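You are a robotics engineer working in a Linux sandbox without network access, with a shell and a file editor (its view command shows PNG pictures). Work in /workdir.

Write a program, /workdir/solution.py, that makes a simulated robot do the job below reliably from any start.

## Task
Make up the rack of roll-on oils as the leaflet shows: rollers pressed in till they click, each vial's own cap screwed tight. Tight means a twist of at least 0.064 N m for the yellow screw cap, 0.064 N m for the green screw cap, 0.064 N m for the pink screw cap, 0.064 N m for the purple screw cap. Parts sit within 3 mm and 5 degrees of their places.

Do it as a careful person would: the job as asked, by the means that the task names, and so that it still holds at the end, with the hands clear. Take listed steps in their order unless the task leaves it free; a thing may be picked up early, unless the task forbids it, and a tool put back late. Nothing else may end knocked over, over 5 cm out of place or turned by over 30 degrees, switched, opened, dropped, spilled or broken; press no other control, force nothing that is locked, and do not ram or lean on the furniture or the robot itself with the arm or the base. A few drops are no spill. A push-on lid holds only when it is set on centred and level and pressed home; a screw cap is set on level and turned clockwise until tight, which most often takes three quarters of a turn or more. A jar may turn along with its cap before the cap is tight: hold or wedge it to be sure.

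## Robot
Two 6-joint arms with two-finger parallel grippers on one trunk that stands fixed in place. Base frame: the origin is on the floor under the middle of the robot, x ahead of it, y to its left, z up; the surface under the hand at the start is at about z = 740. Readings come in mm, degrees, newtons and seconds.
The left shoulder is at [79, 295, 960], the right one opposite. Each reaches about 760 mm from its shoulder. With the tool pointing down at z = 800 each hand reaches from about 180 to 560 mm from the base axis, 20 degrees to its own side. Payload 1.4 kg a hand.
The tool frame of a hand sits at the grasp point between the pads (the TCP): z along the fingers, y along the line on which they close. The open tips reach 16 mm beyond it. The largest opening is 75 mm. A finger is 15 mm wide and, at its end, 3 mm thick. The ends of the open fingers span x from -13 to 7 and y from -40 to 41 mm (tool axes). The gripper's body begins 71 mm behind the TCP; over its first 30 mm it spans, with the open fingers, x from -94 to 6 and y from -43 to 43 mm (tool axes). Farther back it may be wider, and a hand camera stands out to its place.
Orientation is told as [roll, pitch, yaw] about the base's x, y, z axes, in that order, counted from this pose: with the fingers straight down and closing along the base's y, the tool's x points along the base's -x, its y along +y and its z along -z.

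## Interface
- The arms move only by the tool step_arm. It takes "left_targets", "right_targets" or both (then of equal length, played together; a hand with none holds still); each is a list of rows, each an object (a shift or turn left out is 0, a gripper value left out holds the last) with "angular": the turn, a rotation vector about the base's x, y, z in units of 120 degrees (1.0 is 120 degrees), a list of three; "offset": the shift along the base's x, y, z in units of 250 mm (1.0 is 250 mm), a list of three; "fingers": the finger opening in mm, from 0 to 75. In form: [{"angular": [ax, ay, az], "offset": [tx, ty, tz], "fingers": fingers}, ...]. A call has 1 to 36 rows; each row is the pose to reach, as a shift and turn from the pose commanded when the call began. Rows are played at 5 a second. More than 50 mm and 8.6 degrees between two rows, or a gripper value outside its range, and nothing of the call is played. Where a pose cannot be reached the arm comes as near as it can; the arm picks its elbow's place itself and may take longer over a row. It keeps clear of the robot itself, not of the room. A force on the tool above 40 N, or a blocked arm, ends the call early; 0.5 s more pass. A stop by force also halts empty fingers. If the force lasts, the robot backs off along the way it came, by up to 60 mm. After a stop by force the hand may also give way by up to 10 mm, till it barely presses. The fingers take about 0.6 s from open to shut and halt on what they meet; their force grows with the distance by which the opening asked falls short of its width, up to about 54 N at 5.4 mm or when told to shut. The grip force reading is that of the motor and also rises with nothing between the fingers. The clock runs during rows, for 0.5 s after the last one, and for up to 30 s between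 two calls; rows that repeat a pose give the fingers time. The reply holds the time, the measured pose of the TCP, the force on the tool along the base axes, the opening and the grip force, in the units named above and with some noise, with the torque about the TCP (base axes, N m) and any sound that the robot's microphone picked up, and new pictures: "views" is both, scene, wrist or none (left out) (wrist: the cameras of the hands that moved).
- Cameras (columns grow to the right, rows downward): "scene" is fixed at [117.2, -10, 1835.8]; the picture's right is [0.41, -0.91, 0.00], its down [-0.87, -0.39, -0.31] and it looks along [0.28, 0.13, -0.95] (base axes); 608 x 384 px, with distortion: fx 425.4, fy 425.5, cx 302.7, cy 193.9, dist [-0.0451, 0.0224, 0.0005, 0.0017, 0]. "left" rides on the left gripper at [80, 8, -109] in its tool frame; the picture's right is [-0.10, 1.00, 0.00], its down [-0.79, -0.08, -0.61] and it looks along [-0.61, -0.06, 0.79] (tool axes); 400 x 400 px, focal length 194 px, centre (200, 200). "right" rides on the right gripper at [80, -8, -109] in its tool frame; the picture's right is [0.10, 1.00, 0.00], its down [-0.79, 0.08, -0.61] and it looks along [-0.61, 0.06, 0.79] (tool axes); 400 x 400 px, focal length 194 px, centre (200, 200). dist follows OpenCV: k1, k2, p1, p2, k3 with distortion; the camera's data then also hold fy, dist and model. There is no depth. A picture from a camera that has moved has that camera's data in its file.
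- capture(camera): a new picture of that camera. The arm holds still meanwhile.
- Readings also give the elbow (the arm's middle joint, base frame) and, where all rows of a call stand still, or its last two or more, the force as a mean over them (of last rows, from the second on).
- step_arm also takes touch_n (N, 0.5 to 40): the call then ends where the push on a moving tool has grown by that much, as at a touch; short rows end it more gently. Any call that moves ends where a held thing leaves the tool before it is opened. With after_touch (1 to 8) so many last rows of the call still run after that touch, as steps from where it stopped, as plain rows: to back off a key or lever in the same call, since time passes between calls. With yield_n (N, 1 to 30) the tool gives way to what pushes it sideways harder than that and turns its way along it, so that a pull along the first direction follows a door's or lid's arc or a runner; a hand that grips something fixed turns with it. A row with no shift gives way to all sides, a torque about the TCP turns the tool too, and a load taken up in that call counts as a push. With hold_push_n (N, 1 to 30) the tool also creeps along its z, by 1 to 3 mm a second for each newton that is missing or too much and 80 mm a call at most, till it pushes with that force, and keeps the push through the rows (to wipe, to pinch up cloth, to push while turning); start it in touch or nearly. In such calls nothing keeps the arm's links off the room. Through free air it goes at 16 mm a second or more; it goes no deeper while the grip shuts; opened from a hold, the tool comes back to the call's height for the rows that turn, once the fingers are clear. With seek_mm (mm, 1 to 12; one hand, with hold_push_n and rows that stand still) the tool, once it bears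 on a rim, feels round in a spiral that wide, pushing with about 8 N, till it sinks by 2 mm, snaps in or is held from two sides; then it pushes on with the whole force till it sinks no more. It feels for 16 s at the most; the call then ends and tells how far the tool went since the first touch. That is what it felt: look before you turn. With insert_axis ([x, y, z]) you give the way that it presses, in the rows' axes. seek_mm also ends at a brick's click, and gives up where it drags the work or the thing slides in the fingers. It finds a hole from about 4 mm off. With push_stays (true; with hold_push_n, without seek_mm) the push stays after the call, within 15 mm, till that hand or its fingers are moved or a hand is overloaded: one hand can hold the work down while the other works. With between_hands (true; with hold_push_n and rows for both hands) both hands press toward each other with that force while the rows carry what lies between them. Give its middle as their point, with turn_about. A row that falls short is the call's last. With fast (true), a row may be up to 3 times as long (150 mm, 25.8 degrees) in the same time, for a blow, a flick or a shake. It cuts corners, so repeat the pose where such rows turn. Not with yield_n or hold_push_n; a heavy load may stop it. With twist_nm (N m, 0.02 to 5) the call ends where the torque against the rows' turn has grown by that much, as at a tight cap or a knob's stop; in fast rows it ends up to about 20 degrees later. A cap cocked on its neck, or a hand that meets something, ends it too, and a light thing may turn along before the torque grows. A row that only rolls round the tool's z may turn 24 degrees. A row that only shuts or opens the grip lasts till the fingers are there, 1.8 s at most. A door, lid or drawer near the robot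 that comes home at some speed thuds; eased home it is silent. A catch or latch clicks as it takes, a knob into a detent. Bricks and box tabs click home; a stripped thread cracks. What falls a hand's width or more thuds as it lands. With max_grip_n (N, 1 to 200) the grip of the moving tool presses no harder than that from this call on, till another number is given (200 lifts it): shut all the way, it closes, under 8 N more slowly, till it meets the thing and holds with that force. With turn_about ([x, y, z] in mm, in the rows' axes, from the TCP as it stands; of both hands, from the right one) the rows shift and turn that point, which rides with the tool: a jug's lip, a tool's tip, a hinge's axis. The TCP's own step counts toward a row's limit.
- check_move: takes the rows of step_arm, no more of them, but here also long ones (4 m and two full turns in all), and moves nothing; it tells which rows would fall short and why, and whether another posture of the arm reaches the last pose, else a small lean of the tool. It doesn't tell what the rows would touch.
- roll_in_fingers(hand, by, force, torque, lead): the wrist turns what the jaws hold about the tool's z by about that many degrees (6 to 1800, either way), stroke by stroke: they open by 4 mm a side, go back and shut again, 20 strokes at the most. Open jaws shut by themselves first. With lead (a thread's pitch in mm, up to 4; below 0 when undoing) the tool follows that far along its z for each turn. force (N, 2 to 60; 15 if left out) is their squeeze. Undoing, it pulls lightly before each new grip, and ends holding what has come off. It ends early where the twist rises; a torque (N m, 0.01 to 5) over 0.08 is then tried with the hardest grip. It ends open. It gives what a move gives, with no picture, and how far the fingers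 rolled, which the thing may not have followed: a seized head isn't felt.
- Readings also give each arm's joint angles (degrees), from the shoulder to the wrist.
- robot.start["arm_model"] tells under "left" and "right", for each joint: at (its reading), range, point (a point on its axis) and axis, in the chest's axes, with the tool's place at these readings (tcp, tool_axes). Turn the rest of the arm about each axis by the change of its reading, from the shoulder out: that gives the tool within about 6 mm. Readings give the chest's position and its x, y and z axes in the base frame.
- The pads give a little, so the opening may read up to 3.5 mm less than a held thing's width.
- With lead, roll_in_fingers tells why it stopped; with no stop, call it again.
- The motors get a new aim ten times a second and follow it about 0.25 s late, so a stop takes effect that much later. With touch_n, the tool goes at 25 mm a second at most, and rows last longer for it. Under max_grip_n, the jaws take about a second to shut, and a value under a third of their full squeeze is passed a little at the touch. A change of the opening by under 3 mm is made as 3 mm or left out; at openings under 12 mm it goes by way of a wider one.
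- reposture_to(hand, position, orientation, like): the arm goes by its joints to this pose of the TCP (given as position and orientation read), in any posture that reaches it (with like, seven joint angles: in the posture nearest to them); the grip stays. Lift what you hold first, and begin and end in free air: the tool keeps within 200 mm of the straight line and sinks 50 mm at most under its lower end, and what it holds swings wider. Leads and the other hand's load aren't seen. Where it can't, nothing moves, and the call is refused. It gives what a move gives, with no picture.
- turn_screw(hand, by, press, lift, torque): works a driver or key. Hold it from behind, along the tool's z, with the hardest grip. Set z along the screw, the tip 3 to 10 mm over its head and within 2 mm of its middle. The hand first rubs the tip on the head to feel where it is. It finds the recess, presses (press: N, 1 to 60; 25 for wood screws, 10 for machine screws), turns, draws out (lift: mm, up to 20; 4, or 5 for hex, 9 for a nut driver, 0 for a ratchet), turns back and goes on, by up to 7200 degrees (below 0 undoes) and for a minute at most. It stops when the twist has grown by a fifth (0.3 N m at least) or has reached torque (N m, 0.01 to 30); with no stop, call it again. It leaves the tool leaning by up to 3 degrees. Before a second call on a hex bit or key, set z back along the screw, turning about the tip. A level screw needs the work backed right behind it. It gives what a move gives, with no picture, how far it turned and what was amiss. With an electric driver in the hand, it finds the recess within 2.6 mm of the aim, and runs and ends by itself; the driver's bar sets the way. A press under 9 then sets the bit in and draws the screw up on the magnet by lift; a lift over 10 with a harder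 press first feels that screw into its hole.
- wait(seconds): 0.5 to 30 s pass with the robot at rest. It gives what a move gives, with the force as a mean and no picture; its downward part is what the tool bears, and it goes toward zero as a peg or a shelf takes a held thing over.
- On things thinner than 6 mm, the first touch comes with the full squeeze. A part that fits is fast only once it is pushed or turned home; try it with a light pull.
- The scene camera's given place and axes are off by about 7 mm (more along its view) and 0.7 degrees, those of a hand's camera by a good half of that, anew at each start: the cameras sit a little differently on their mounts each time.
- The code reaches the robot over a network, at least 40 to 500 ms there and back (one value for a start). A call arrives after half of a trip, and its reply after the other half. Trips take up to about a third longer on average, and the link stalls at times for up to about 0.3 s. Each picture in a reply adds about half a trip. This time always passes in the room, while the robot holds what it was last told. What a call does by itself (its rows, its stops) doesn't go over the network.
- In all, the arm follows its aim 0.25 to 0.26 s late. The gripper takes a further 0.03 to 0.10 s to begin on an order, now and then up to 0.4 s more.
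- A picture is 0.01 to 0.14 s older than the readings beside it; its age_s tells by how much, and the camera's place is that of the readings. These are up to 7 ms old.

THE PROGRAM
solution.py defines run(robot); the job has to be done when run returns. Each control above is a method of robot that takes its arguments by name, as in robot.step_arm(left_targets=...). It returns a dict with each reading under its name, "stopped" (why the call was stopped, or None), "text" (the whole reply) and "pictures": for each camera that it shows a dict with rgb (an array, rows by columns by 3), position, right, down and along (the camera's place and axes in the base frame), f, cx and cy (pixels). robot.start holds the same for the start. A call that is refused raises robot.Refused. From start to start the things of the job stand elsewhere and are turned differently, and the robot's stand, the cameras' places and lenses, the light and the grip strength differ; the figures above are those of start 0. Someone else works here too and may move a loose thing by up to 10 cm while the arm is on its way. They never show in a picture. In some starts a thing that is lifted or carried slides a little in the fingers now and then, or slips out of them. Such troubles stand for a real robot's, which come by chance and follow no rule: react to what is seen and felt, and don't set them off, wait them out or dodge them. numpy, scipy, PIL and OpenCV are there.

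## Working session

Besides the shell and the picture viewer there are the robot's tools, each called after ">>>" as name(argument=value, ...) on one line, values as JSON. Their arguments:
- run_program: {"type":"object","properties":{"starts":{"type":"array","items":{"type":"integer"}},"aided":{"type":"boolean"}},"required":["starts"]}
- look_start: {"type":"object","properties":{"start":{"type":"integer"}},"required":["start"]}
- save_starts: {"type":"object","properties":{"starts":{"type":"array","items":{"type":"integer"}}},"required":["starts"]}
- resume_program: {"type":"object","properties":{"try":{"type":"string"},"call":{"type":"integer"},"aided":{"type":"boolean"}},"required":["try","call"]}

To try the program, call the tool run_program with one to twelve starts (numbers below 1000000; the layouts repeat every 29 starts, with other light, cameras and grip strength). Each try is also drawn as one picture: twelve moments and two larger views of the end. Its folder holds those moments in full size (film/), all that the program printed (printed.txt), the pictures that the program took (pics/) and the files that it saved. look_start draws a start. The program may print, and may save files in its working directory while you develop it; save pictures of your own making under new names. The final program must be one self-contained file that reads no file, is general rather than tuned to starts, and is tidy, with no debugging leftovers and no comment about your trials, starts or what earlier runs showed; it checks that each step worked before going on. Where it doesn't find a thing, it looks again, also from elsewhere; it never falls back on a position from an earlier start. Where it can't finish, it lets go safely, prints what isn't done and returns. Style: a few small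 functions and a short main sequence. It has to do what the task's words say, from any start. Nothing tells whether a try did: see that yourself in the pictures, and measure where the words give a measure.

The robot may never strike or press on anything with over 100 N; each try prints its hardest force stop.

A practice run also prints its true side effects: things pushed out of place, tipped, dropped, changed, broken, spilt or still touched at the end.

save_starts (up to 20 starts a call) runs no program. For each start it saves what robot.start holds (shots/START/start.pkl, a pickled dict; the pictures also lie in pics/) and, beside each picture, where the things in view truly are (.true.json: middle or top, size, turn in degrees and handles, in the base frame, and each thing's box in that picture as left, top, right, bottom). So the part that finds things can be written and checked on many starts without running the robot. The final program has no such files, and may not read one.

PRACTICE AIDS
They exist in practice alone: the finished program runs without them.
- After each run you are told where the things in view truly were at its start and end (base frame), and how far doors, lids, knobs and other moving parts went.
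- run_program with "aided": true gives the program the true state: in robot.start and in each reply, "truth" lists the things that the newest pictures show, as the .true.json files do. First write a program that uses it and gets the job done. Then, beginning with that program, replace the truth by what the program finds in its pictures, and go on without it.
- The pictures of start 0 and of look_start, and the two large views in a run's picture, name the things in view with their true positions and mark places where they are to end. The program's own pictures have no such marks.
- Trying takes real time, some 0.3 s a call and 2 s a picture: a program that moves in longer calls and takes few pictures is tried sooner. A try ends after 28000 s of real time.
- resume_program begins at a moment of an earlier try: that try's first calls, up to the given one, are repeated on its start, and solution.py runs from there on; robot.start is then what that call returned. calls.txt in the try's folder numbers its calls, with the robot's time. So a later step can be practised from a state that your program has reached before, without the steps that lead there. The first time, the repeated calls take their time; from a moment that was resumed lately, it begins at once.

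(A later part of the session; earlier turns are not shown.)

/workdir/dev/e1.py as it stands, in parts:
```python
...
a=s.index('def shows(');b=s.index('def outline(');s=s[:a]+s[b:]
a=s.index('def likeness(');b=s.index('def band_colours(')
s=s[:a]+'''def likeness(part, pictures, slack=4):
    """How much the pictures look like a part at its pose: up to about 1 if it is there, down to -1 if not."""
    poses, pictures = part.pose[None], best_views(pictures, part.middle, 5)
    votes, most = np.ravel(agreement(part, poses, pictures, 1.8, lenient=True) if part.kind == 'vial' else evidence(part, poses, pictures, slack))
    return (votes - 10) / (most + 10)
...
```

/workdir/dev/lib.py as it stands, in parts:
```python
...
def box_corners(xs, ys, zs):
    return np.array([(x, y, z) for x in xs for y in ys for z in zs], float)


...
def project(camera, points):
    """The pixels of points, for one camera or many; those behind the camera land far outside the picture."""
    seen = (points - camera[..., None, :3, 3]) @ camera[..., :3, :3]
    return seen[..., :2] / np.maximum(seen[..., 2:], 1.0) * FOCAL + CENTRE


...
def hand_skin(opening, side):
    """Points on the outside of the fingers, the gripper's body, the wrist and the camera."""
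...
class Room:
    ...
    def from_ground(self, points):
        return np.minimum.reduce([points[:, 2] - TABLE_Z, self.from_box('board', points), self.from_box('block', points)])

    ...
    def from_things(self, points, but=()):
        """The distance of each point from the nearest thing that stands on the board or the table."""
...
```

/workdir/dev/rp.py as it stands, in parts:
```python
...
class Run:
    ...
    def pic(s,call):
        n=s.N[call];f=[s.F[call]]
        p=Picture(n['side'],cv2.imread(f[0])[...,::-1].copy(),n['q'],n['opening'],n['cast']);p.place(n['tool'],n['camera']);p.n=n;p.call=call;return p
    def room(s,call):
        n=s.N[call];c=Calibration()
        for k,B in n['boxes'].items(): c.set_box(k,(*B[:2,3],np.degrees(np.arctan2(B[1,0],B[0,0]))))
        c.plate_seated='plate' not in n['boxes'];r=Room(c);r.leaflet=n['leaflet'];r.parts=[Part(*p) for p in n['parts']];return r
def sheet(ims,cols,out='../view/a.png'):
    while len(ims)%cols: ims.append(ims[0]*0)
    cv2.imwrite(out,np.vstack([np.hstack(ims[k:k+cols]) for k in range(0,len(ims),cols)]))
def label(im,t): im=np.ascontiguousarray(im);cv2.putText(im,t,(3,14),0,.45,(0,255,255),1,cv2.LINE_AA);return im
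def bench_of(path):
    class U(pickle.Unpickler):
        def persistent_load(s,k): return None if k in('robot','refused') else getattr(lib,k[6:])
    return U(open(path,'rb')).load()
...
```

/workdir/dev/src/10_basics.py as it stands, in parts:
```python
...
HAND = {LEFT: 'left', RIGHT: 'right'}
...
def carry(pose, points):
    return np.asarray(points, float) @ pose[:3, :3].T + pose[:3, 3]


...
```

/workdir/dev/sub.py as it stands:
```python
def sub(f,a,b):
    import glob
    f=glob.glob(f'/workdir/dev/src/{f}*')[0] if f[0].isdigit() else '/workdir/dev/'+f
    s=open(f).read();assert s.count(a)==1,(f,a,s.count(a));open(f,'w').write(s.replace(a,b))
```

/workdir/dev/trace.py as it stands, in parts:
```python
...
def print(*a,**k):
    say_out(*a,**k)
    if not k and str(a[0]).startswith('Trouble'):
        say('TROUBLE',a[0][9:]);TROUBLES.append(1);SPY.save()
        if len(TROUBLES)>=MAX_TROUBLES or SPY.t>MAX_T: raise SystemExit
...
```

```bash
cd /workdir/dev; cat src/80_steps.py; cat build.py; cat trace.py; cat devhooks.py
```

```text
# ---------------------------------------------------------------- the steps of the leaflet

THREAD_TURN, THREAD_PITCH, TIGHT_LAG = 540, 3.0, 0.75
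FOOTING, TRIES = 18, 7


def in_rack(bench, kind, colour):
    """Whether a kind of part is over a colour's dot. One that is missing from the table may have dropped in there."""
    missing = [part for part in bench.room.loose(kind) if part.pose is None and part.colour in (colour, 'white')]
    if missing and not bench.room.over(colour, kind):
        bench.review(missing[0], seat_of(kind, colour))
    return bool(bench.room.over(colour, kind))


def choose(room, kind, colour):
    """The loose part for a colour's place; of the rollers, the one nearest to the robot."""
    found = [part for part in room.loose(kind) if part.pose is not None and part.colour in (colour, 'white')]
    if not found:
        raise Trouble(f'no {kind} for the {colour} place is in sight')
    return min(found, key=lambda part: part.middle[0])


def steady_base(bench):
    """Sets the base farther onto the board if it juts out so far that a press on a vial would tip it."""
    room, base = bench.room, bench.room.box_part('base')
    if room.footing(base.pose) > FOOTING:
        return
    moves = combinations(range(-40, 41, 5), range(-40, 41, 5), range(-15, 16, 5))
    places = np.array([shift(x, y) @ base.pose @ turn(z=angle) for x, y, angle in moves])
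    costs = (np.linalg.norm(moves * (1, 1, 2), axis=1) + 9 * np.maximum(FOOTING + 12 - room.footing(places), 0)
             + 9 * np.maximum(20 - room.gaps(places, base.skin(), ('base',))[1], 0))
    place = places[np.argmin(costs)]
    bench.fetch(base, inverse(bench.calibration.box('base')) @ place, ())
    bench.put_down(bench.tool_at(place))
    bench.survey()
    if room.footing(room.box_part('base').pose) <= FOOTING:
        raise Trouble('the base still juts out over the board')


def corner_first(plate, corner):
    """The plate's poses on its way in: one corner dips into the base and finds its walls, then the rest follows."""
    x, y = corner
    tilt = about((x * BOXES['plate'][0], y * BOXES['plate'][1], 0), turn(x=-8 * y) @ turn(y=1.3 * x))
    return np.array([plate @ shift(over * x, over * y, z) @ (tilt if tilted else np.eye(4)) for over, z, tilted in
                     ((-4.5, 14, True), (-4.5, 2, True), (4, 2, True), (4, -1, False), (1.5, -3, False))])


def seat_plate(bench):
    calibration, seat = bench.calibration, shift(z=LEDGE_Z)
    arm = bench.fetch(bench.room.box_part('plate'), seat, ('base',))
    hold, corners = bench.load.hold, [(1, 1), (-1, 1), (1, -1), (-1, -1)]
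    for count in range(4):
        tool = bench.hover(seat, ('base',), 22)
        ways = [corner_first(tool @ hold, corner) @ inverse(hold) for corner in corners]
        costs = np.array([tool_costs(bench.room, arm.side, way, arm.opening, ('base',)).max() for way in ways])
        way = ways[np.argsort(costs)[count % max(np.isfinite(costs).sum(), 1)]]
        arm.ease(way[0])
        arm.play(shaken(arm.through(way[1:], 1.5, 1.5)))
        if arm.tool[2, 3] - tool[2, 3] < 2.5:
            calibration.plate_seated = True
            return bench.release()
        arm.slide(shift(z=25) @ arm.tool, 4)
    raise Trouble('the plate does not drop into the base')


def rack_vial(bench, colour):
    if not in_rack(bench, 'vial', colour):
        vial, seat = choose(bench.room, 'vial', colour), seat_of('vial', colour)
        arm = bench.fetch(vial, seat, ('base',))
        if arm.ease(shift(z=-1) @ bench.lower_in(seat, ('base',), 35, 18, 6), 3) > 6:
            bench.load.seat = None
            raise Trouble(f'the {vial.name} does not reach the floor of the base')
        bench.release()
        bench.confirm(arm, vial)


def grip_in_rack(arm, part, force):
    """Shuts the fingers on a part in the rack, and feels whether it is there."""
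    arm.grip(0, force, 6)
    if arm.opening < WIDTH[part.kind] - 5.5:
        part.seat = None
    if abs(arm.opening - WIDTH[part.kind] + 1) > 3.5:
        raise Trouble(f'the fingers did not close on the {part.name}')


def has_clicked(heard):
    """Whether the sounds tell that a roller went home and did not pop out again."""
    return max(heard.rfind('snap'), heard.rfind('click')) > heard.rfind('pop')


def press_home(arm, roller, tool):
    """Presses on the roller in the fingers, ever harder, till it clicks; then eases off without pulling at it."""
    point, arm.heard, home = carry(inverse(tool), roller.pose[:3, 3]), '', shift(z=-1) @ tool
    try:
        for force in (8, 15, 21, 26):
            already = has_clicked(arm.heard)
            arm.press(home, force, point)
            if already:
                break
        arm.press(home, 3.5, point, 6)
    finally:
        roller.clicked = has_clicked(arm.heard)


def fit_roller(bench, colour):
    seat, vial = seat_of('roller', colour), bench.room.over(colour, 'vial')
    if not in_rack(bench, 'roller', colour):
        roller = choose(bench.room, 'roller', colour)
        arm = bench.fetch(roller, seat, vial)
        tool = bench.lower_in(seat, vial, 12, 0, 6.3)
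        roller.pose = tool @ bench.load.hold
        press_home(arm, roller, tool)
        if not roller.clicked and arm.tool[2, 3] - tool[2, 3] > 5:
            bench.load.seat = None
            raise Trouble(f'the roller does not go into the {colour} vial')
        bench.release()
    roller, = bench.room.over(colour, 'roller')
    if not roller.clicked:
        arm, sweep = bench.take_hold(roller, 26, vial)
        arm.ease(shift(z=3.5) @ sweep[0], 2)
        grip_in_rack(arm, roller, 35)
        press_home(arm, roller, shift(z=1) @ sweep[0])
        arm.grip(WIDTH['roller'] + SPARE['roller'])
        arm.rise()
    if not roller.clicked:
        raise Trouble(f'the roller does not click into the {colour} vial')


def stroke(arm, cap, sweep, force):
    """Grips the cap, bears down so that the vial stays put, and turns. Tells by how much the tool trailed its aim."""
    point, lags = carry(inverse(sweep[0]), cap.pose[:3, 3]), []
    grip_in_rack(arm, cap, 50)
    arm.press(sweep[0], force, point, 6)
    tools = [shift(z=-THREAD_PITCH * k * SWEEP_STEP / 360) @ tool for k, tool in enumerate(sweep)]
    for part in np.array_split(tools[1:], 3):
        arm.play(shaken([bearing_down(arm.calibration, arm.side, tool, force, point) for tool in part], 0.3, 2))
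        lags.append(turn_between(part[-1], arm.tool)[2])
    arm.press(tools[-1], 0, point, 6)
    arm.grip(WIDTH['cap'] + SPARE['cap'])
    return np.array(lags)


def screw_cap(bench, colour):
    seat, below = seat_of('cap', colour), bench.room.over(colour)
    if not in_rack(bench, 'cap', colour):
        cap = choose(bench.room, 'cap', colour)
        arm = bench.fetch(cap, seat, below)
        bench.lower_in(seat, below, 25, -1.5, 4.7)
        bench.release()
        bench.confirm(arm, cap)
    cap, = bench.room.over(colour, 'cap')
    arm, sweep = bench.take_hold(cap, 28, below)
    angle = SWEEP_STEP * (len(sweep) - 1)
    for turned in range(0, 2 * THREAD_TURN + 200, angle):
        sunk = shift(z=-THREAD_PITCH * min(turned, THREAD_TURN) / 360) @ sweep
        if turned:
            arm.play(arm.through(sunk[::-1], 20, 7))
            arm.ease(sunk[0])
        lags = stroke(arm, cap, sunk, 28 if turned + angle > THREAD_TURN else 17)
        if turned + angle >= THREAD_TURN + 120 and lags.mean() > TIGHT_LAG:
            break
    else:
        raise Trouble(f'the {cap.name} does not get tight')
    arm.rise()
    bench.confirm(arm, cap)


def persist(bench, step, *details):
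    """Does a step; after trouble it lets go, looks the table over and tries again. Tells whether it is done."""
    for bench.failures in range(TRIES):
        try:
            if bench.unsure:
                bench.let_go()
                bench.survey()
            bench.unsure = False
            step(bench, *details)
            return True
        except (Trouble, bench.refused) as trouble:
            print(f'Trouble: {trouble}.')
            bench.unsure = True
    return False


def run(robot):
    bench = Bench(robot)
    persist(bench, steady_base)
    colours = COLOURS if persist(bench, seat_plate) else ()
    undone = [] if colours else ['the plate is not in the base, and the rack is empty']
    for step, lack in ((rack_vial, 'is not in the rack'), (fit_roller, 'has no roller clicked in'), (screw_cap, 'is not capped tight')):
        done = [colour for colour in colours if persist(bench, step, colour)]
        undone += [f'the {colour} vial {lack}' for colour in colours if colour not in done]
        colours = done
    bench.retire()
    print('Not done: ' + '; '.join(undone) + '.' if undone else 'The rack is made up.')
import sys,glob,os
src=''.join(open(f).read() for f in sorted(glob.glob('/workdir/dev/src/[0-9]*.py')))
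open('/workdir/dev/lib.py','w').write(src)
if len(sys.argv)>1:
    extra='' if sys.argv[1]=='final' else ''.join('\n\n'+open('/workdir/dev/'+f).read() for f in ['devhooks.py']+sys.argv[1:])
    head='' if sys.argv[1]=='final' else "import os\nos.environ['OMP_NUM_THREADS']=os.environ['OPENBLAS_NUM_THREADS']='1'\n"
    open('/workdir/solution.py','w').write(head+src.rstrip()+'\n'+extra)
def wrap(owner,name):
    def deco(after):
        old=owner[name] if isinstance(owner,dict) else getattr(owner,name)
        def new(*a,**k): return after(old,*a,**k)
        new.__name__=name
        owner.__setitem__(name,new) if isinstance(owner,dict) else setattr(owner,name,new)
    return deco
G=globals();KEY={'base':'bamboo','roller':'roller insert','plate':'plate','vial':'vial','cap':'cap'}
def tilt_of(pose): return round(np.degrees(np.arccos(np.clip(pose[2,2],-1,1))))
def true_near(b,kind,at):
    T=truth_of(SPY.truth,KEY.get(kind,kind))
    if not T or getattr(b,'W',None) is None: return None,None
    t=min(T,key=lambda t:np.linalg.norm(carry(b.W,t['centre'])-at));return t,carry(b.W,t['centre'])
def versus(b,part):
    t,c=true_near(b,part.kind,part.middle)
    return f"{part.name} {part.middle.round()} T{tilt_of(part.pose)}"+('' if t is None else f" | true T{t['tilt']} err {part.middle-c}"+('' if t['name'].startswith(part.colour) or part.kind in('roller','plate','base') else ' '+t['name']))
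@wrap(Arm,'picture')
def _(f,arm):
    p=f(arm);p.call=SPY.n;p.truth=SPY.truth;SPY.note('pic',side=arm.side,q=arm.q,opening=arm.opening,cast=p.cast,tool=p.tool,camera=p.camera);return p
@wrap(Bench,'look')
def _(f,b,arm,box=None):
    L=b.load;p=f(b,arm,box)
    SPY.notes[-1].update(tool=p.tool,camera=p.camera,boxes={k:b.calibration.box(k) for k in b.calibration.boxes},parts=[(q.kind,q.colour,q.pose,q.seat) for q in b.room.parts],load=L and (L.part.kind,L.part.colour,L.hold),W=getattr(b,'W',None),leaflet=b.room.leaflet,support=p.support)
    if box=='base':
        t,c=true_near(b,'bamboo',np.zeros(3));say('  look base',p.support['base'],'' if t is None else f"err {b.calibration.box('base')[:2,3]-c[:2]}")
    b.lastpic=[p]
    return p
@wrap(Bench,'confirm')
def _(f,b,arm,q):
    p=q.pose
    try: f(b,arm,q)
    finally: say('  seated',versus(b,replace(q,pose=p)),LASTFIT)
@wrap(Bench,'review')
def _(f,b,q,seat):
    say('  !! review',q.name,G.get('LASTFIT'));f(b,q,seat);say('  !! reviewed',q.name,LASTFIT,q.seat is not None)
@wrap(Bench,'look_round')
def _(f,b,q):
    say('  look round',q.name,'T',tilt_of(q.pose));return f(b,q)
@wrap(Bench,'tour')
def _(f,b,ch):
    P=f(b,ch);b.seen={t['name']+str(t['centre']):t for p in P for t in p.truth};return P
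@wrap(Bench,'survey')
def _(f,b):
    f(b);SPY.truth=list(b.seen.values());T=truth_of(SPY.truth,'board')
    if T and getattr(b,'W',None) is None:
        B=b.calibration.box('board');W=B@inverse(shift(*T[0]['centre'][:2])@turn(z=T[0]['yaw']+(180 if B[1,0]>0 else 0)));b.W=W
        pairs=[(q.middle[:2],true_near(b,q.kind,q.middle)[0]['centre'][:2]) for q in b.room.parts if q.pose is not None and np.linalg.norm(true_near(b,q.kind,q.middle)[1]-q.middle)<6]
        A,Bq=np.array(pairs,float).transpose(1,0,2);a,c=A-A.mean(0),Bq-Bq.mean(0);ang=np.degrees(np.arctan2((c[:,0]*a[:,1]-c[:,1]*a[:,0]).sum(),(a*c).sum()));b.W=shift(*A.mean(0))@turn(z=ang)@shift(*-Bq.mean(0))
    say('SURVEY',{k:b.calibration.state[b.calibration.index[k]].round().tolist() for k in b.calibration.boxes})
    if b.calibration.plate_seated: say('  rack',[' '.join(q.kind+'!'*q.clicked for q in b.room.over(c)) for c in COLOURS])
    for q in b.room.loose():
        t,c=(None,None) if q.pose is None else true_near(b,q.kind,q.middle)
        if q.pose is None: say('  missing',q.name)
        elif t is not None and (np.linalg.norm(c-q.middle)>3 or abs(t['tilt']-tilt_of(q.pose))>8 or q.kind!='roller' and not t['name'].startswith(q.colour)): say('  odd',versus(b,q))
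@wrap(G,'next_move')
def _(f,room,part,goal,but,n):
    side,g,pl=f(room,part,goal,but,n);say('plan',part.name,HAND[side],'lean',g.lean,'cost',g.cost,'loose'*g.loose,'-> goal' if pl is goal else f'-> {pl[:3,3].round()} T{tilt_of(pl)}');return side,g,pl
@wrap(G,'likeness')
def _(f,*a):
    R=f(*a);G['LASTFIT']=f'q {R:.2f}';return R
@wrap(Bench,'locate')
def _(f,b,part,P):
    try: f(b,part,P)
    finally: say('  locate',versus(b,part),P[-1].support[part.kind] if part.kind in BOXES else LASTFIT)
@wrap(Arm,'ease')
def _(f,arm,pose,*a,**k):
    r=f(arm,pose,*a,**k);say('    ease',pose[:3,3],'off',arm.tool[:3,3]-pose[:3,3],turn_between(pose,arm.tool));return r
def held(b):
    L=b.load;q=replace(L.part,pose=L.arm.tool@L.hold);t,c=true_near(b,q.kind,q.middle)
    return '' if t is None else f"true-est in tool {(c-q.middle)@L.arm.tool[:3,:3]} T{t['tilt']}/{tilt_of(q.pose)}"
@wrap(Bench,'pick')
def _(f,b,arm,part,*a):
    try: f(b,arm,part,*a)
    finally: say('  pick opening',arm.opening,*([held(b)] if b.load else []))
    SPY.notes[-1].update(load=(part.kind,part.colour,b.load.hold),W=getattr(b,'W',None))
@wrap(Bench,'check_load')
def _(f,b,p):
    say('  load',b.load.arm.opening,held(b));f(b,p)
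@wrap(Bench,'hover')
def _(f,b,seat,*a):
    tool=f(b,seat,*a);L=b.load;now=L.arm.tool@L.hold;mid=carry(now,UP*LENGTH[L.part.kind]/2);t,c=true_near(b,L.part.kind,mid);goal=(tool@L.hold)[:3,3]
    if t is not None:
        if L.part.kind in('roller','cap'): u,d=true_near(b,'vial',goal)
        else:
            u,d=true_near(b,'bamboo',goal)
            if u is not None: d=d+goal-b.calibration.box('base')[:3,3]
        if u is not None: say('  AIM ERROR',L.part.kind,((c-mid)-(d-goal))[:2],'z',round((c-mid)[2],1),'target',(d-goal)[:2])
    return tool
@wrap(Bench,'release')
def _(f,b):
    say('  release',b.load.part.name,(b.load.arm.tool@b.load.hold)[:3,3]);f(b)
@wrap(Arm,'press')
def _(f,arm,pose,force,*a):
    f(arm,pose,force,*a)
    if force>1: say('    press',force,'off',arm.tool[:3,3]-pose[:3,3],'F',np.array(arm.reply[arm.name+'_ft_force']))
@wrap(G,'stroke')
def _(f,arm,cap,sweep,force):
    n=len(SPY.log);G['ZS']=[];r=f(arm,cap,sweep,force);E=[e['o'] for e in SPY.log[n:]]
    say('  stroke',arm.name,'lean',tilt_of(sweep[0]@FINGERS_DOWN),6*len(sweep)-6,force,'lag',r.round(2).tolist(),'T',[o[arm.name+'_wrist_torque'][2] for o in E[2:-2]],'F',[o[arm.name+'_ft_force'][2] for o in E[2:-2]],'o',E[1][arm.name+'_grip_width'],'z',np.array(ZS[1:-2])-sweep[0][2,3]);return r
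ZS=[]
@wrap(Arm,'play')
def _(f,arm,*a,**k):
    f(arm,*a,**k);ZS.append(arm.tool[2,3])
@wrap(G,'persist')
def _(f,b,step,*d):
    if getattr(b,'done',None) is None: b.done=[]
    if (step.__name__,d) in b.done: return True
    b.lastpic=None;say('STEP',step.__name__,*d);checkpoint(step.__name__+''.join(d),b)
    r=f(b,step,*d);SPY.save();b.done.append((step.__name__,d))
    if len(b.done)>=STOP_AFTER: raise SystemExit
    return r
TROUBLES=[];say_out=print
def print(*a,**k):
    say_out(*a,**k)
    if not k and str(a[0]).startswith('Trouble'):
        say('TROUBLE',a[0][9:]);TROUBLES.append(1);SPY.save()
        if len(TROUBLES)>=MAX_TROUBLES or SPY.t>MAX_T: raise SystemExit
RESUME=None;STOP_AFTER=99;MAX_TROUBLES=5;MAX_T=2000
@wrap(G,'run')
def _(f,robot):
    G['SPY']=Spy(robot)
    if RESUME: b=restore(RESUME);G['Bench']=lambda r:b
    try: f(SPY)
    except SystemExit: pass
    except Exception: traceback.print_exc()
    finally: SPY.save();print('calls',SPY.n,'t',round(SPY.t),'cpu',round(time.process_time()),'MB',resource.getrusage(0).ru_maxrss//1024)
import pickle, time, traceback, io, os, resource
np.set_printoptions(precision=1, suppress=True, linewidth=200)
class Spy:
    def __init__(s, robot):
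        s.r = robot; s.start = robot.start; s.Refused = robot.Refused; s.log = [dict(name='start', args={}, o=s.slim(robot.start))]; s.notes=[]; s.truth=[]; s.t=0; s.first=0
    def slim(s,o): return {k:v for k,v in o.items() if k not in('pictures','text','arm_model')}
    def __getattr__(s, name):
        if name.startswith('__'): raise AttributeError(name)
        def call(**k):
            o = getattr(s.r, name)(**k); s.log.append(dict(name=name, args={a:b for a,b in k.items() if 'targets' not in a}, o=s.slim(o)))
            if name=='capture': s.truth=o.get('truth') or []
            s.t=o.get('time_s',s.t)
            if o.get('heard') or o.get('stopped'): say('   !!',o.get('heard'),o.get('stopped'))
            return o
        return call
    @property
    def n(s): return s.first+len(s.log)-1
    def note(s, tag, **k): s.notes.append(dict(tag=tag, call=s.n, **k))
    def save(s): pickle.dump(dict(log=s.log, notes=s.notes, first=s.first), open('log.pkl', 'wb'))
SPY=None
def say(*a):
    with open('trace.txt','a') as f: print(f'{SPY.n:4d} {SPY.t:5.0f}',*a,file=f)
def truth_of(things,name): return [t for t in things if name in t['name']]
def checkpoint(name,obj):
    class Q(pickle.Pickler):
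        def persistent_id(s,o):
            if o is SPY: return 'robot'
            if o is SPY.Refused: return 'refused'
            if isinstance(o,type) and globals().get(o.__name__) is o: return 'class '+o.__name__
    for a in obj.arms.values(): a.reply={k:v for k,v in a.reply.items() if k!='pictures'}
    with open(f'cp_{SPY.n}_{name}.pkl','wb') as f: Q(f).dump(obj)
def restore(path):
    class U(pickle.Unpickler):
        def persistent_load(s,k): return SPY if k=='robot' else SPY.Refused if k=='refused' else globals()[k[6:]]
    SPY.first=int(os.path.basename(path).split('_')[1])
    return U(open(path,'rb')).load()
```

```bash
cd /workdir; ls; ls tries 2>/dev/null | tail -15; cat dev/tr.py; d=$(ls -d */032_start56 | head -1); echo $d; grep -n "TROUBLE" -B9 $d/trace.txt | cut -c1-170 | head -70
```

```text
dev
pics
runs
shots
solution.py
start0
view
import sys,glob
# tr.py RUN [n] : lines before each trouble ; tr.py RUN a b : call range
d=glob.glob(f'/workdir/runs/{sys.argv[1]}')[0];L=[l.rstrip()[:175] for l in open(d+'/trace.txt')]
if len(sys.argv)>3:
    for l in L:
        if int(sys.argv[2])<=int(l.split()[0])<=int(sys.argv[3]) and (len(sys.argv)>4 or '   ease' not in l): print(l[:4]+l[10:])
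else:
    n=int(sys.argv[2]) if len(sys.argv)>2 else 4;keep=set()
    for k,l in enumerate(L):
        if 'TROUBLE' in l: keep|=set(range(k-n,k+1))
        if ' odd ' in l or 'missing' in l or '!!' in l and 'snap' not in l: keep.add(k)
    for k in sorted(keep): print(L[k][:4]+L[k][10:])
runs/032_start56
101- 152   276     ease [322.8   2.8 761.3] off [0.4 0.1 1.4] [ 0.1 -0.1  0. ]
102- 152   276   release roller [312.6  -7.7 748.7]
103- 154   280   look round roller T 90
104- 161   296   locate roller [322.   2. 748.] T90 | true T90 err [-2.  -1.3  0.4] q 0.50
105- 161   296 plan roller left lean 55 cost 0  -> [ 300. -140.  740.] T0
106- 163   302   locate roller [322.   2. 748.] T90 | true T90 err [-2.2 -1.3  0.4] q 0.18
107- 165   304   locate roller [321.   2. 748.] T90 | true T90 err [-2.4 -0.9  0.4] q 0.27
108- 167   309     ease [329.5  10.  759.5] off [ 4.1 -1.2  4. ] [-0.5 -0.9  0. ]
109- 167   309   pick opening 28.8
110: 167   309 TROUBLE the fingers met something on their way to the roller.
111- 203   361 SURVEY {'block': [610.0, -200.0, 90.0], 'base': [498.0, 30.0, 270.0], 'board': [556.0, 29.0, -90.0]}
112- 203   361   rack ['vial', 'vial', 'vial', 'vial']
113- 203   361   look round roller T 90
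114- 210   388   locate roller [322.   2. 748.] T90 | true T90 err [-1.6 -0.7  0.4] q 0.26
115- 210   388 plan roller left lean 55 cost 0  -> [ 300. -140.  740.] T0
116- 212   394   locate roller [322.   2. 748.] T90 | true T90 err [-1.6 -0.7  0.4] q 0.22
117- 214   396   locate roller [322.   2. 748.] T90 | true T90 err [-2.2 -1.   0.4] q 0.35
118- 216   402     ease [329.6   9.9 759.5] off [ 4.5 -2.1  3.9] [-0.6 -1.  -0. ]
119- 216   402   pick opening 28.4
120: 216   402 TROUBLE the fingers met something on their way to the roller.
--
122- 246   449   rack ['vial', 'vial', 'vial', 'vial']
123- 246   449   odd roller [707. -40. 749.] T135 | true T0 err [ 7.8  1.7 -1.8]
124- 246   449   look round roller T 90
125- 253   476   locate roller [321.   2. 748.] T90 | true T90 err [-1.8 -1.1  0.4] q 0.31
126- 253   476 plan roller left lean 55 cost 0  -> [380. -80. 740.] T0
127- 255   482   locate roller [321.   2. 748.] T90 | true T90 err [-1.8 -0.8  0.4] q 0.26
128- 257   484   locate roller [320.   3. 748.] T90 | true T90 err [-2.4 -0.3  0.4] q 0.30
129- 259   489     ease [328.8  10.2 759.5] off [ 6.4 -3.2  4.2] [-0.9 -1.7 -0. ]
130- 259   489   pick opening 28.4
131: 259   489 TROUBLE the fingers met something on their way to the roller.
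--
177- 354   678     ease [320.6   0.6 759.6] off [-0.6  0.6  0.9] [-0.1  0.1  0.1]
178- 354   678   release roller [311.7  -7.3 748.3]
179- 356   682   look round roller T 90
180- 363   700   locate roller [320.   1. 748.] T90 | true T90 err [-3.  -0.6  0.4] q 0.18
181- 363   700 plan roller left lean 55 cost 0  -> [ 320. -100.  740.] T0
182- 365   708   locate roller [319.   1. 748.] T90 | true T90 err [-3.6 -0.6  0.4] q 0.19
183- 367   710   locate roller [319.   1. 748.] T90 | true T90 err [-3.5  0.2  0.4] q 0.33
184- 369   715     ease [327.2   9.2 759.5] off [ 2.4 -2.   3.6] [-0.3 -0.8 -0.2]
185- 369   715   pick opening 28.8
186: 369   715 TROUBLE the fingers met something on their way to the roller.
```

```bash
cd /workdir/dev; cat rp.py; ls ../runs/032_start56 | head -30; python3 tr.py 032_start56 140 168 x
```

```text
from off import *
import glob
class Run:
    def __init__(s,name):
        s.dir=f'/workdir/runs/{name}';D=pickle.load(open(s.dir+'/log.pkl','rb'));s.log,s.first=D['log'],D['first'];s.N={n['call']:n for n in D['notes']}
        F=sorted(glob.glob(s.dir+'/pics/*.png'),key=lambda f:int(os.path.basename(f).split('_')[0]));F=[f for f in F if not os.path.basename(f).startswith('000')];s.F=dict(zip(sorted(s.N)[::-1],F[::-1]))
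    def o(s,call): return s.log[call-s.first]['o']
    def truth(s,call): return s.o(call).get('truth') or []
    def pic(s,call):
        n=s.N[call];f=[s.F[call]]
        p=Picture(n['side'],cv2.imread(f[0])[...,::-1].copy(),n['q'],n['opening'],n['cast']);p.place(n['tool'],n['camera']);p.n=n;p.call=call;return p
    def room(s,call):
        n=s.N[call];c=Calibration()
        for k,B in n['boxes'].items(): c.set_box(k,(*B[:2,3],np.degrees(np.arctan2(B[1,0],B[0,0]))))
        c.plate_seated='plate' not in n['boxes'];r=Room(c);r.leaflet=n['leaflet'];r.parts=[Part(*p) for p in n['parts']];return r
def sheet(ims,cols,out='../view/a.png'):
    while len(ims)%cols: ims.append(ims[0]*0)
    cv2.imwrite(out,np.vstack([np.hstack(ims[k:k+cols]) for k in range(0,len(ims),cols)]))
def label(im,t): im=np.ascontiguousarray(im);cv2.putText(im,t,(3,14),0,.45,(0,255,255),1,cv2.LINE_AA);return im
def bench_of(path):
    class U(pickle.Unpickler):
        def persistent_load(s,k): return None if k in('robot','refused') else getattr(lib,k[6:])
    return U(open(path,'rb')).load()
if __name__=='__main__':
    ims=[];layers=sys.argv[1].split(',')
    for a in sys.argv[2:]:
        if '_' in a: R=Run(a);continue
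        p=R.pic(int(a));ims.append(label(p.rgb[...,::-1],f'{a} {p.cast.round(2)}'))
        if layers!=['-']: ims.append((np.dstack([p.layers[k] for k in (layers*3)[:3]])*255).astype('u1'))
    sheet(ims,4)
calls.txt
cp_112_rack_vialpurple.pkl
cp_131_fit_rolleryellow.pkl
cp_2_steady_base.pkl
cp_336_fit_rollergreen.pkl
cp_37_seat_plate.pkl
cp_452_fit_rollerpink.pkl
cp_486_fit_rollerpurple.pkl
cp_527_screw_capyellow.pkl
cp_55_rack_vialyellow.pkl
cp_600_screw_capgreen.pkl
cp_683_screw_cappink.pkl
cp_74_rack_vialgreen.pkl
cp_781_screw_cappurple.pkl
cp_93_rack_vialpink.pkl
film
film.png
log.pkl
pics
printed.txt
solution.py
trace.txt
 141   locate roller [ 424. -122.  748.] T90 | true T90 err [-0.8 -1.   0.4] q 0.55
 141 plan roller right lean 90 cost 0  -> [312.  -8. 748.] T90
 143   locate roller [ 424. -122.  748.] T90 | true T90 err [-0.8 -1.   0.4] q 0.16
 145   locate roller [ 424. -122.  748.] T90 | true T90 err [-1.  -1.6  0.4] q 0.37
 147     ease [ 420.2 -118.9  760.9] off [0.4 0.7 0.5] [-0.1 -0.  -0.1]
 150   load 15.5 true-est in tool [-2.1 -1.9  1.4] T90/90
 150   pick opening 15.5 true-est in tool [-2.1 -1.9  1.4] T90/90
 152     ease [322.8   2.8 761.3] off [0.4 0.1 1.4] [ 0.1 -0.1  0. ]
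 152   release roller [312.6  -7.7 748.7]
 154   look round roller T 90
 161   locate roller [322.   2. 748.] T90 | true T90 err [-2.  -1.3  0.4] q 0.50
 161 plan roller left lean 55 cost 0  -> [ 300. -140.  740.] T0
 163   locate roller [322.   2. 748.] T90 | true T90 err [-2.2 -1.3  0.4] q 0.18
 165   locate roller [321.   2. 748.] T90 | true T90 err [-2.4 -0.9  0.4] q 0.27
 167     ease [329.5  10.  759.5] off [ 4.1 -1.2  4. ] [-0.5 -0.9  0. ]
 167   pick opening 28.8
 167 TROUBLE the fingers met something on their way to the roller.
```

```bash
cd /workdir/dev; cat > t80.py <<'E'
from rp import *
R=Run('032_start56');b=bench_of(R.dir+'/cp_131_fit_rolleryellow.pkl');room=R.room(165)
c=b.calibration
for k in (165,167):
    o=R.o(k);print({a:o[a] for a in o if a.startswith('left') and 'joint' not in a})
o=R.o(167);q=np.delete(o['left_joint angles'],2);print(o['left_joint angles'])
tool=c.tool(1,np.array(q));print(tool.round(2))
sk=hand_skin(28.8,1);P=carry(tool,sk)
g=room.from_ground(P);t=room.from_things(P)
for i in np.argsort(g)[:30]: print(sk[i].round(),P[i].round(),g[i].round(1))
print('things');
for i in np.argsort(t)[8:20]: print(sk[i].round(),P[i].round(),t[i].round(1))
E
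python3 t80.py; python3 rp.py - 032_start56 163 165
```

```text
{}
{'left_position': [327.9, 1.1, 757.1], 'left_orientation': [-1.0, 31.7, 44.8], 'left_ft_force': [0.4, 0.1, 0.8], 'left_wrist_torque': [0.03, -0.06, 0.02], 'left_grip_width': 28.8, 'left_grip_force': 0.0, 'left_elbow': [260.0, 182.0, 1116.0]}
[30.5, 53.7, 0.0, 91.8, 42.3, 59.2, 73.5]
[[ -0.6   -0.7   -0.4  335.09]
 [ -0.57   0.72  -0.41   9.98]
 [  0.57  -0.02  -0.82 763.13]
 [  0.     0.     0.     1.  ]]
[-94. -45. -52.] [443.  52. 753.] 4.2
[-8. 16. 17.] [322.  19. 744.] 4.4
[-8. 14. 17.] [323.  18. 744.] 4.4
[ -8. -14.  17.] [343.  -3. 745.] 4.9
[ -8. -16.  17.] [345.  -4. 745.] 5.0
[-4. 16. 17.] [319.  17. 747.] 6.5
[ -4. -16.  17.] [342.  -6. 747.] 7.1
[-12.  17.  10.] [327.  26. 748.] 7.9
[-12.  14.  10.] [329.  24. 748.] 8.0
[-12. -14.  10.] [349.   3. 748.] 8.5
[-12. -17.  10.] [351.   1. 749.] 8.5
[-0. 16. 17.] [317.  15. 749.] 8.7
[ -0. -16.  17.] [340.  -8. 749.] 9.2
[-17.  18.   4.] [331.  31. 749.] 9.4
[-17.  14.   4.] [333.  28. 750.] 9.5
[-17. -14.   4.] [353.   7. 750.] 10.0
[-17. -18.   4.] [356.   5. 750.] 10.1
[-8. 17. 10.] [324.  23. 751.] 10.7
[ 3. 16. 17.] [315.  13. 751.] 10.8
[ -8. -17.  10.] [348.  -2. 751.] 11.3
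[  3. -16.  17.] [338. -10. 751.] 11.4
[-94.  45. -52.] [380. 117. 752.] 11.7
[-21.  19.  -2.] [335.  36. 752.] 12.1
[-21.  14.  -2.] [338.  33. 752.] 12.2
[-94.   0. -52.] [412.  84. 752.] 12.4
[-21. -14.  -2.] [358.  12. 753.] 12.7
[-21. -19.  -2.] [362.   9. 753.] 12.7
[-11.  18.   4.] [327.  27. 753.] 12.9
[ 7. 16. 17.] [313.  11. 753.] 12.9
[ 7. 14. 17.] [314.   9. 753.] 13.0
things
[ 7. 14. 10.] [317.  12. 759.] 6.7
[ 2. 17. 10.] [318.  17. 756.] 7.2
[-8. 17. 10.] [324.  23. 751.] 7.3
[ 7. 17. 10.] [315.  15. 759.] 8.8
[-12.  14.  10.] [329.  24. 748.] 9.5
[ 7. 14.  4.] [319.  14. 763.] 9.9
[-5. 18.  4.] [324.  24. 756.] 9.9
[ 1. 18.  4.] [320.  21. 760.] 9.9
[ -8. -14.  17.] [343.  -3. 745.] 10.4
[  7. -14.  17.] [334. -11. 753.] 10.4
[-12.  17.  10.] [327.  26. 748.] 10.5
[ -94.  -45. -100.] [462.  72. 793.] 11.2
```

```bash
cd /workdir/dev; cat > t81.py <<'E'
from rp import *
import re
rows=[]
for d in sorted(glob.glob('/workdir/runs/0[23][1-9]_start*')):
    n=os.path.basename(d)
    if n[:3] not in('027','031','032'): continue
    try: R=Run(n)
    except Exception as e: continue
    L=open(d+'/trace.txt').read().split('\n');cps=sorted(glob.glob(d+'/cp_*.pkl'),key=lambda f:int(os.path.basename(f).split('_')[1]))
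    for k,l in enumerate(L):
        if 'pick opening' not in l: continue
        j=max(i for i in range(k) if ' ease ' in L[i]);call=int(L[j].split()[0])
        v=np.array([float(x) for x in re.findall(r'-?\d+\.?\d*',L[j].split('ease')[1])]);aim,off=v[:3],v[3:6]
        pl=[x for x in L[:k] if ' plan ' in x][-1].split()
        side=1 if ' left ' in ' '.join(pl) else -1
        last=max(c for c in R.N if c<call and 'boxes' in R.N[c]);room=R.room(last);T=R.N[last]['tool'].copy();T[:3,3]=aim+off
        o=R.o(call);sk=hand_skin(o[HAND[side]+'_grip_width'],side);P=carry(T,sk);g=room.from_ground(P)
        tip=g[sk[:,2]>-5].min();heel=g[(sk[:,2]<-45)].min();i=np.argmin(np.where(sk[:,2]<-45,g,999))
        rows.append((heel,tip,off[2],n,call,' '.join(pl[3:9]),sk[i].round().tolist(),round(np.degrees(np.arccos(-T[2,2])))))
for r in sorted(rows)[:45]: print('heel %.1f tip %.1f dz %.1f'%r[:3],*r[3:])
print('tips');
for r in sorted(rows,key=lambda r:r[1])[:20]: print('heel %.1f tip %.1f dz %.1f'%r[:3],*r[3:])
print(len(rows))
E
python3 t81.py
```

```text
heel -3.6 tip 10.3 dz -1.4 031_start56 939 roller right lean 55.0 cost 3 [108.0, 6.0, -119.0] 55
heel 0.0 tip 12.0 dz -0.1 032_start56 493 roller right lean 55.0 cost 6 [108.0, 6.0, -119.0] 55
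heel 0.2 tip 0.9 dz -0.1 027_start46 408 roller right lean 55 cost 0 [-94.0, 45.0, -52.0] 35
heel 1.0 tip 1.3 dz -1.9 032_start87 498 yellow cap right lean 140 cost [92.0, 8.0, -99.0] 50
heel 1.3 tip 3.4 dz 2.4 031_start25 410 roller right lean 55 cost 0 [-94.0, 45.0, -52.0] 35
heel 1.6 tip 2.8 dz 1.8 031_start56 516 roller left lean 55 cost 0 [-94.0, -45.0, -52.0] 35
heel 1.9 tip 1.2 dz 0.6 032_start90 305 roller left lean -40 cost 2 [92.0, -8.0, -99.0] 51
heel 2.0 tip 2.8 dz 0.2 027_start40 145 pink vial left lean 140 cost [92.0, -8.0, -99.0] 50
heel 2.2 tip 1.9 dz -0.7 031_start23 205 roller right lean -40 cost 2 [92.0, 8.0, -99.0] 50
heel 2.3 tip 3.3 dz 2.4 031_start56 863 roller left lean 55 cost 0 [-94.0, -45.0, -52.0] 35
heel 2.3 tip 0.0 dz -0.5 031_start33 363 roller right lean 140 cost 2 [89.0, -26.0, -99.0] 50
heel 2.3 tip 2.3 dz -0.2 031_start40 145 pink vial left lean 140 cost [92.0, -8.0, -99.0] 50
heel 2.4 tip 4.0 dz 3.0 032_start56 418 roller left lean 55 cost 0 [-94.0, -45.0, -52.0] 35
heel 3.0 tip 1.1 dz 0.6 032_start32 306 roller left lean -40 cost 2 [92.0, -8.0, -99.0] 50
heel 3.0 tip 7.0 dz 0.3 031_start40 330 roller right lean 55 cost 0 [92.0, 8.0, -99.0] 55
heel 3.3 tip 4.6 dz 3.6 032_start56 369 roller left lean 55 cost 0 [-94.0, -45.0, -52.0] 35
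heel 3.5 tip 5.2 dz 4.2 032_start56 259 roller left lean 55 cost 0 [-94.0, -45.0, -52.0] 35
heel 3.6 tip 4.2 dz 1.3 027_start42 312 roller left lean 50.0 cost 1 [92.0, -8.0, -99.0] 50
heel 3.7 tip 5.0 dz 4.0 032_start56 167 roller left lean 55 cost 0 [-94.0, -45.0, -52.0] 35
heel 3.8 tip 4.8 dz 3.9 032_start56 216 roller left lean 55 cost 0 [-94.0, -45.0, -52.0] 35
heel 4.9 tip 1.5 dz -1.0 027_start38 222 roller right lean -35 cost 2 [108.0, 6.0, -119.0] 55
heel 5.0 tip 1.3 dz 2.4 032_start56 302 roller left lean 55 cost 0 [-94.0, 45.0, -52.0] 36
heel 5.8 tip 6.9 dz 0.1 027_start39 289 roller left lean 50 cost 0 [92.0, -8.0, -99.0] 50
heel 5.9 tip 2.1 dz -0.5 032_start32 263 roller right lean 50 cost 0 [92.0, 8.0, -99.0] 50
heel 6.1 tip 6.8 dz 0.4 032_start57 330 roller left lean 50 cost 0 [92.0, -8.0, -99.0] 50
heel 7.2 tip 7.4 dz 1.0 031_start30 208 roller left lean 50 cost 0 [92.0, -8.0, -99.0] 50
heel 7.9 tip 1.0 dz 0.1 032_start31 236 roller left lean 55 cost 0 [-94.0, 45.0, -52.0] 35
heel 8.1 tip 0.6 dz -0.1 032_start57 392 roller right lean 55 cost 0 [-94.0, 45.0, -52.0] 35
heel 8.3 tip 2.4 dz 2.2 027_start44 240 roller right lean 50 cost 0 [92.0, 8.0, -99.0] 50
heel 8.3 tip 0.9 dz -0.1 032_start36 408 roller left lean 55 cost 0 [-94.0, 45.0, -52.0] 35
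heel 8.9 tip 3.1 dz 2.7 031_start20 432 roller right lean 50 cost 0 [92.0, 8.0, -99.0] 50
heel 9.3 tip 2.2 dz -0.4 027_start39 540 pink cap right lean 55 cost [-94.0, -45.0, -52.0] 35
heel 9.5 tip 0.9 dz -1.7 027_start45 237 roller left lean -40 cost 2 [92.0, -8.0, -99.0] 50
heel 9.7 tip 2.2 dz 1.1 027_start40 245 roller right lean 55 cost 0 [-94.0, 45.0, -52.0] 35
heel 9.7 tip 1.0 dz -2.0 032_start32 367 yellow cap left lean -40 cost [92.0, -8.0, -99.0] 50
heel 9.8 tip 1.7 dz -1.4 031_start20 494 yellow cap left lean -40 cost [92.0, -8.0, -99.0] 50
heel 9.8 tip 2.3 dz -0.3 027_start43 316 yellow cap right lean 55 cost [-94.0, -45.0, -52.0] 35
heel 9.9 tip 1.3 dz -1.4 027_start47 164 roller left lean -40 cost 2 [92.0, -8.0, -99.0] 50
heel 9.9 tip 1.9 dz -1.2 032_start35 403 green cap left lean -40 cost [92.0, -8.0, -99.0] 50
heel 9.9 tip 1.4 dz -1.1 032_start90 88 yellow vial left lean -40 cost [92.0, -8.0, -99.0] 50
heel 10.0 tip 1.9 dz -0.7 031_start23 107 green vial left lean -40 cost [92.0, -8.0, -99.0] 50
heel 10.0 tip 1.8 dz -0.9 027_start37 227 roller left lean -40 cost 2 [92.0, -8.0, -99.0] 50
heel 10.1 tip 2.3 dz -0.2 027_start44 545 purple cap right lean 55 cost [-94.0, -45.0, -52.0] 35
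heel 10.1 tip 1.3 dz -1.2 032_start90 185 purple vial left lean -40 cost [92.0, -8.0, -99.0] 50
heel 10.2 tip 1.6 dz -1.4 031_start30 560 purple cap right lean -40 cost [92.0, 8.0, -99.0] 50
tips
heel 60.1 tip -0.2 dz 0.5 032_start56 147 roller right lean 90 cost 0 [-94.0, 45.0, -52.0] 15
heel 60.3 tip -0.1 dz -0.1 027_start46 366 roller right lean -120 cost 0 [7.0, -36.0, -54.0] 15
heel 61.4 tip -0.0 dz -0.1 031_start20 350 roller right lean 30 cost 0 [7.0, -36.0, -54.0] 30
heel 16.5 tip 0.0 dz -1.0 031_start33 226 roller right lean 55 cost 0 [-94.0, -45.0, -52.0] 35
heel 2.3 tip 0.0 dz -0.5 031_start33 363 roller right lean 140 cost 2 [89.0, -26.0, -99.0] 50
heel 60.8 tip 0.3 dz -1.1 031_start19 67 yellow vial left lean -90 cost [-94.0, -45.0, -52.0] 0
heel 22.4 tip 0.3 dz -2.5 032_start87 437 roller right lean 130 cost 2 [92.0, 8.0, -99.0] 40
heel 60.2 tip 0.3 dz -1.0 032_start32 67 yellow vial left lean -90 cost [-94.0, -45.0, -52.0] 0
heel 66.7 tip 0.5 dz -0.8 027_start40 67 yellow vial left lean -80 cost [7.0, -42.0, -54.0] 13
heel 61.1 tip 0.5 dz -0.9 032_start90 164 purple vial left lean -90 cost [-94.0, 45.0, -52.0] 0
heel 61.3 tip 0.6 dz 0.5 031_start56 147 roller right lean 90 cost 2 [-94.0, 45.0, -52.0] 15
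heel 8.1 tip 0.6 dz -0.1 032_start57 392 roller right lean 55 cost 0 [-94.0, 45.0, -52.0] 35
heel 60.9 tip 0.6 dz -0.7 031_start32 67 yellow vial left lean -90 cost [-94.0, -45.0, -52.0] 0
heel 11.7 tip 0.6 dz 0.3 032_start87 598 green cap left lean -40 cost [89.0, 26.0, -99.0] 50
heel 53.8 tip 0.6 dz -1.3 027_start45 217 roller right lean 110 cost 0 [7.0, 36.0, -54.0] 20
heel 9.5 tip 0.9 dz -1.7 027_start45 237 roller left lean -40 cost 2 [92.0, -8.0, -99.0] 50
heel 8.3 tip 0.9 dz -0.1 032_start36 408 roller left lean 55 cost 0 [-94.0, 45.0, -52.0] 35
heel 61.3 tip 0.9 dz -0.5 031_start20 164 purple vial left lean -90 cost [-94.0, 0.0, -52.0] 0
heel 0.2 tip 0.9 dz -0.1 027_start46 408 roller right lean 55 cost 0 [-94.0, 45.0, -52.0] 35
heel 44.9 tip 0.9 dz -2.5 031_start23 373 green cap right lean 120 cost [89.0, -26.0, -99.0] 30
715
```

```bash
cd /workdir/dev; python3 - <<'E'
from sub import sub
sub('60_',"heel = box_corners((-94,), (-45, 0, 45), (-52,))","heel = box_corners((-96,), (-46, 0, 46), (-48,))")
E
python3 build.py; python3 tr.py 032_start57 3 | head -60; cat t28.py; nproc
```

```text
 157   locate roller [618. -89. 760.] T0 | true T0 err [0.1 0.4 0. ] q 0.50
 159     ease [610.7 -92.2 774.5] off [ 0.3 -0.6  2.4] [-0.1 -0.1 -0.1]
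 160   pick opening 0.0
 160 TROUBLE the fingers did not close on the roller.
 201   locate roller [619. -89. 760.] T0 | true T0 err [-0.3 -0.5  0. ] q 0.49
 203     ease [611.3 -92.1 774.5] off [-0.4 -0.5  0.3] [-0.2  0.  -0. ]
 204   pick opening 0.0
 204 TROUBLE the fingers did not close on the roller.
 283   locate roller [ 622. -238.  760.] T0 | true T0 err [ 0.  -0.4  0. ] q 0.61
 285     ease [ 615.2 -238.7  775.8] off [ 0.6 -0.1  2.1] [ 0.1 -0.2 -0. ]
 286   pick opening 0.0
 286 TROUBLE the fingers did not close on the roller.
 342   locate roller [ 321. -102.  751.] T0 | true T0 err [-0.6 -1.5  0. ] q 0.57
 344     ease [ 317.1 -105.1  767.7] off [-0.6 -0.5 -0.3] [-0.1 -0.2  0. ]
 345   pick opening 0.0
 345 TROUBLE the fingers did not close on the roller.
 378   odd roller [ 738. -216.  749.] T135 | true T90 err [3.9 2.1 1.2]
 431 STEP fit_roller purple
 431   look round roller T 135
 438   locate roller [ 738. -216.  749.] T135 | true T90 err [3.9 2.1 1.2] q -0.21
 438 TROUBLE the roller is no longer where it was.
from off import *
import json,glob
def layout(n):
    T={}
    for f in glob.glob(f'../shots/{n}/pics/*.true.json')+glob.glob(f'../shots/{n+29}/pics/*.true.json'):
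        for t in json.load(open(f))['things']:T.setdefault((t['name'],tuple(np.round(np.array(t['centre'])/12))) if 'insert' in t['name'] else t['name'],t)
    return list(T.values())
def world(n,flip):
    T=layout(n);c=Calibration();room=Room(c);room.parts=[];g=lambda k:[t for t in T if k in t['name']]
    for name in BOXES:
        if g(name) and name!='block' or name=='block' and g('roller block'):t=g(name)[0];c.set_box(name,(*t['centre'][:2],t['yaw']))
    if 'board' not in c.boxes: t=g('plate')[0] if n!=24 else g('base')[0];c.set_box('board',(555 if n in (24,27) else 505,30 if n in (24,27) else 80,-90))
    if 'block' not in c.boxes:x,y,h=c.state[c.index['board']];c.set_box('block',(x+55,y-228,h))
    if g('leaflet'):t=g('leaflet')[0];room.leaflet=shift(*t['centre'][:2])@turn(z=t['yaw'])@shift(y=-96)
    else: room.leaflet=c.box('board')@shift(y=180)
    for t in T:
        for k,key in (('vial','vial'),('cap','cap'),('roller','roller insert')):
            if key in t['name']:
                tilt=t['tilt'] if 20<t['tilt']<80 or t['tilt']>100 else 90*(t['tilt']>45)
                room.parts.append(Part(k,t['name'].split()[0],shift(*t['centre'])@shift(z=.3)@turn(z=t['yaw']+90+180*flip)@turn(y=tilt)@shift(z=-LENGTH[k]/2)))
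    return c,room
def chain(room,part,goal,but,flipcheck):
    s=f'{part.name}{part.middle[:2].round().astype(int).tolist()}T{round(np.degrees(np.arccos(part.pose[2,2])))}:';bad=0
    for k in range(6):
        try: side,g,pl=next_move(room,part,goal,but,0)
        except Trouble: part.pose=goal;return s+' FAIL',99
        c0=best_tools(room,side,part,g.frame(part),[g])[1][0];c1=best_tools(room,side,part,pl,[g],but if pl is goal else ())[1][0];bad=max(bad,c0+g.cost,c1)
        s+=f' {HAND[side][0]}{g.lean}{"L"*g.loose}({c0:.0f},{c1:.0f},{g.cost})';part.pose=pl@inverse(g.frame(part))@part.pose if g.loose else pl
        if pl is goal:break
    if part.kind=='cap':
        side,sw=best_sweep(room,part,28,but);lean=np.degrees(np.arccos(-sw[0][2,2]))
        if len(sw)<22: s+=f' sweep{6*len(sw)}@{lean:.0f}';bad=9
    return s,bad+(k>2)*9
if __name__=='__main__':
  for n in eval(sys.argv[1]):
    t0=time.time();out=[]
    for flip in (0,1):
        c,room=world(n,flip);B=c.box('base');sl=lambda col,z:B@shift(SLOT_X[col],0,z)
        def do(p,goal,but):
            if flip and p.pose[2,2]>.99:p.pose=goal;return
            s,bad=chain(room,p,goal,but,flip)
            if bad>5 or p.kind=='plate' and bad>3:out.append(s)
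        do(Part('plate','plate',c.box('plate')@shift(z=749)),B@shift(z=LEDGE_Z),('base',));c.boxes.discard('plate');c.plate_seated=True
        V={p.colour:p for p in room.parts if p.kind=='vial'};R=dict(zip(COLOURS,[p for p in room.parts if p.kind=='roller']));C={p.colour:p for p in room.parts if p.kind=='cap'}
        for col in V:do(V[col],sl(col,755),('base',))
        for col in R:do(R[col],sl(col,823),(V[col],))
        for col in C:do(C[col],sl(col,822),(V[col],R.get(col)))
    print(n,round(time.time()-t0),'|'.join(out),flush=True)
2
```

```bash
cd /workdir/dev; (OMP_NUM_THREADS=1 python3 t28.py "range(0,29,2)" > /tmp/t28a.txt 2>&1 &) ; (OMP_NUM_THREADS=1 python3 t28.py "range(1,29,2)" > /tmp/t28b.txt 2>&1 &); python3 - <<'E'
from rp import *
R=Run('032_start57');calls=[c for c in R.N if 431<c<=438];print(calls)
room=R.room(calls[-1]);ims=[]
for c in calls:
    p=R.pic(c);pt=np.array([735,-218,748.]);u=project(p.camera,pt[None])[0].astype(int);print(c,p.camera[:3,3].round(),np.linalg.norm(p.camera[:3,3]-pt).round(),u)
    im=p.rgb[...,::-1];ims.append(label(im,str(c)))
    crop=cv2.getRectSubPix(np.ascontiguousarray(im),(60,60),(float(u[0]),float(u[1])));ims.append(cv2.resize(crop,(400,400),interpolation=cv2.INTER_CUBIC))
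sheet(ims[0::2]+ims[1::2],3)
E
```

```text
[434, 436, 438]
434 [ 508. -232.  874.] 260.0 [200 159]
436 [ 609. -224. 1038.] 316.0 [115  95]
438 [ 535. -326.  872.] 259.0 [200 160]
```

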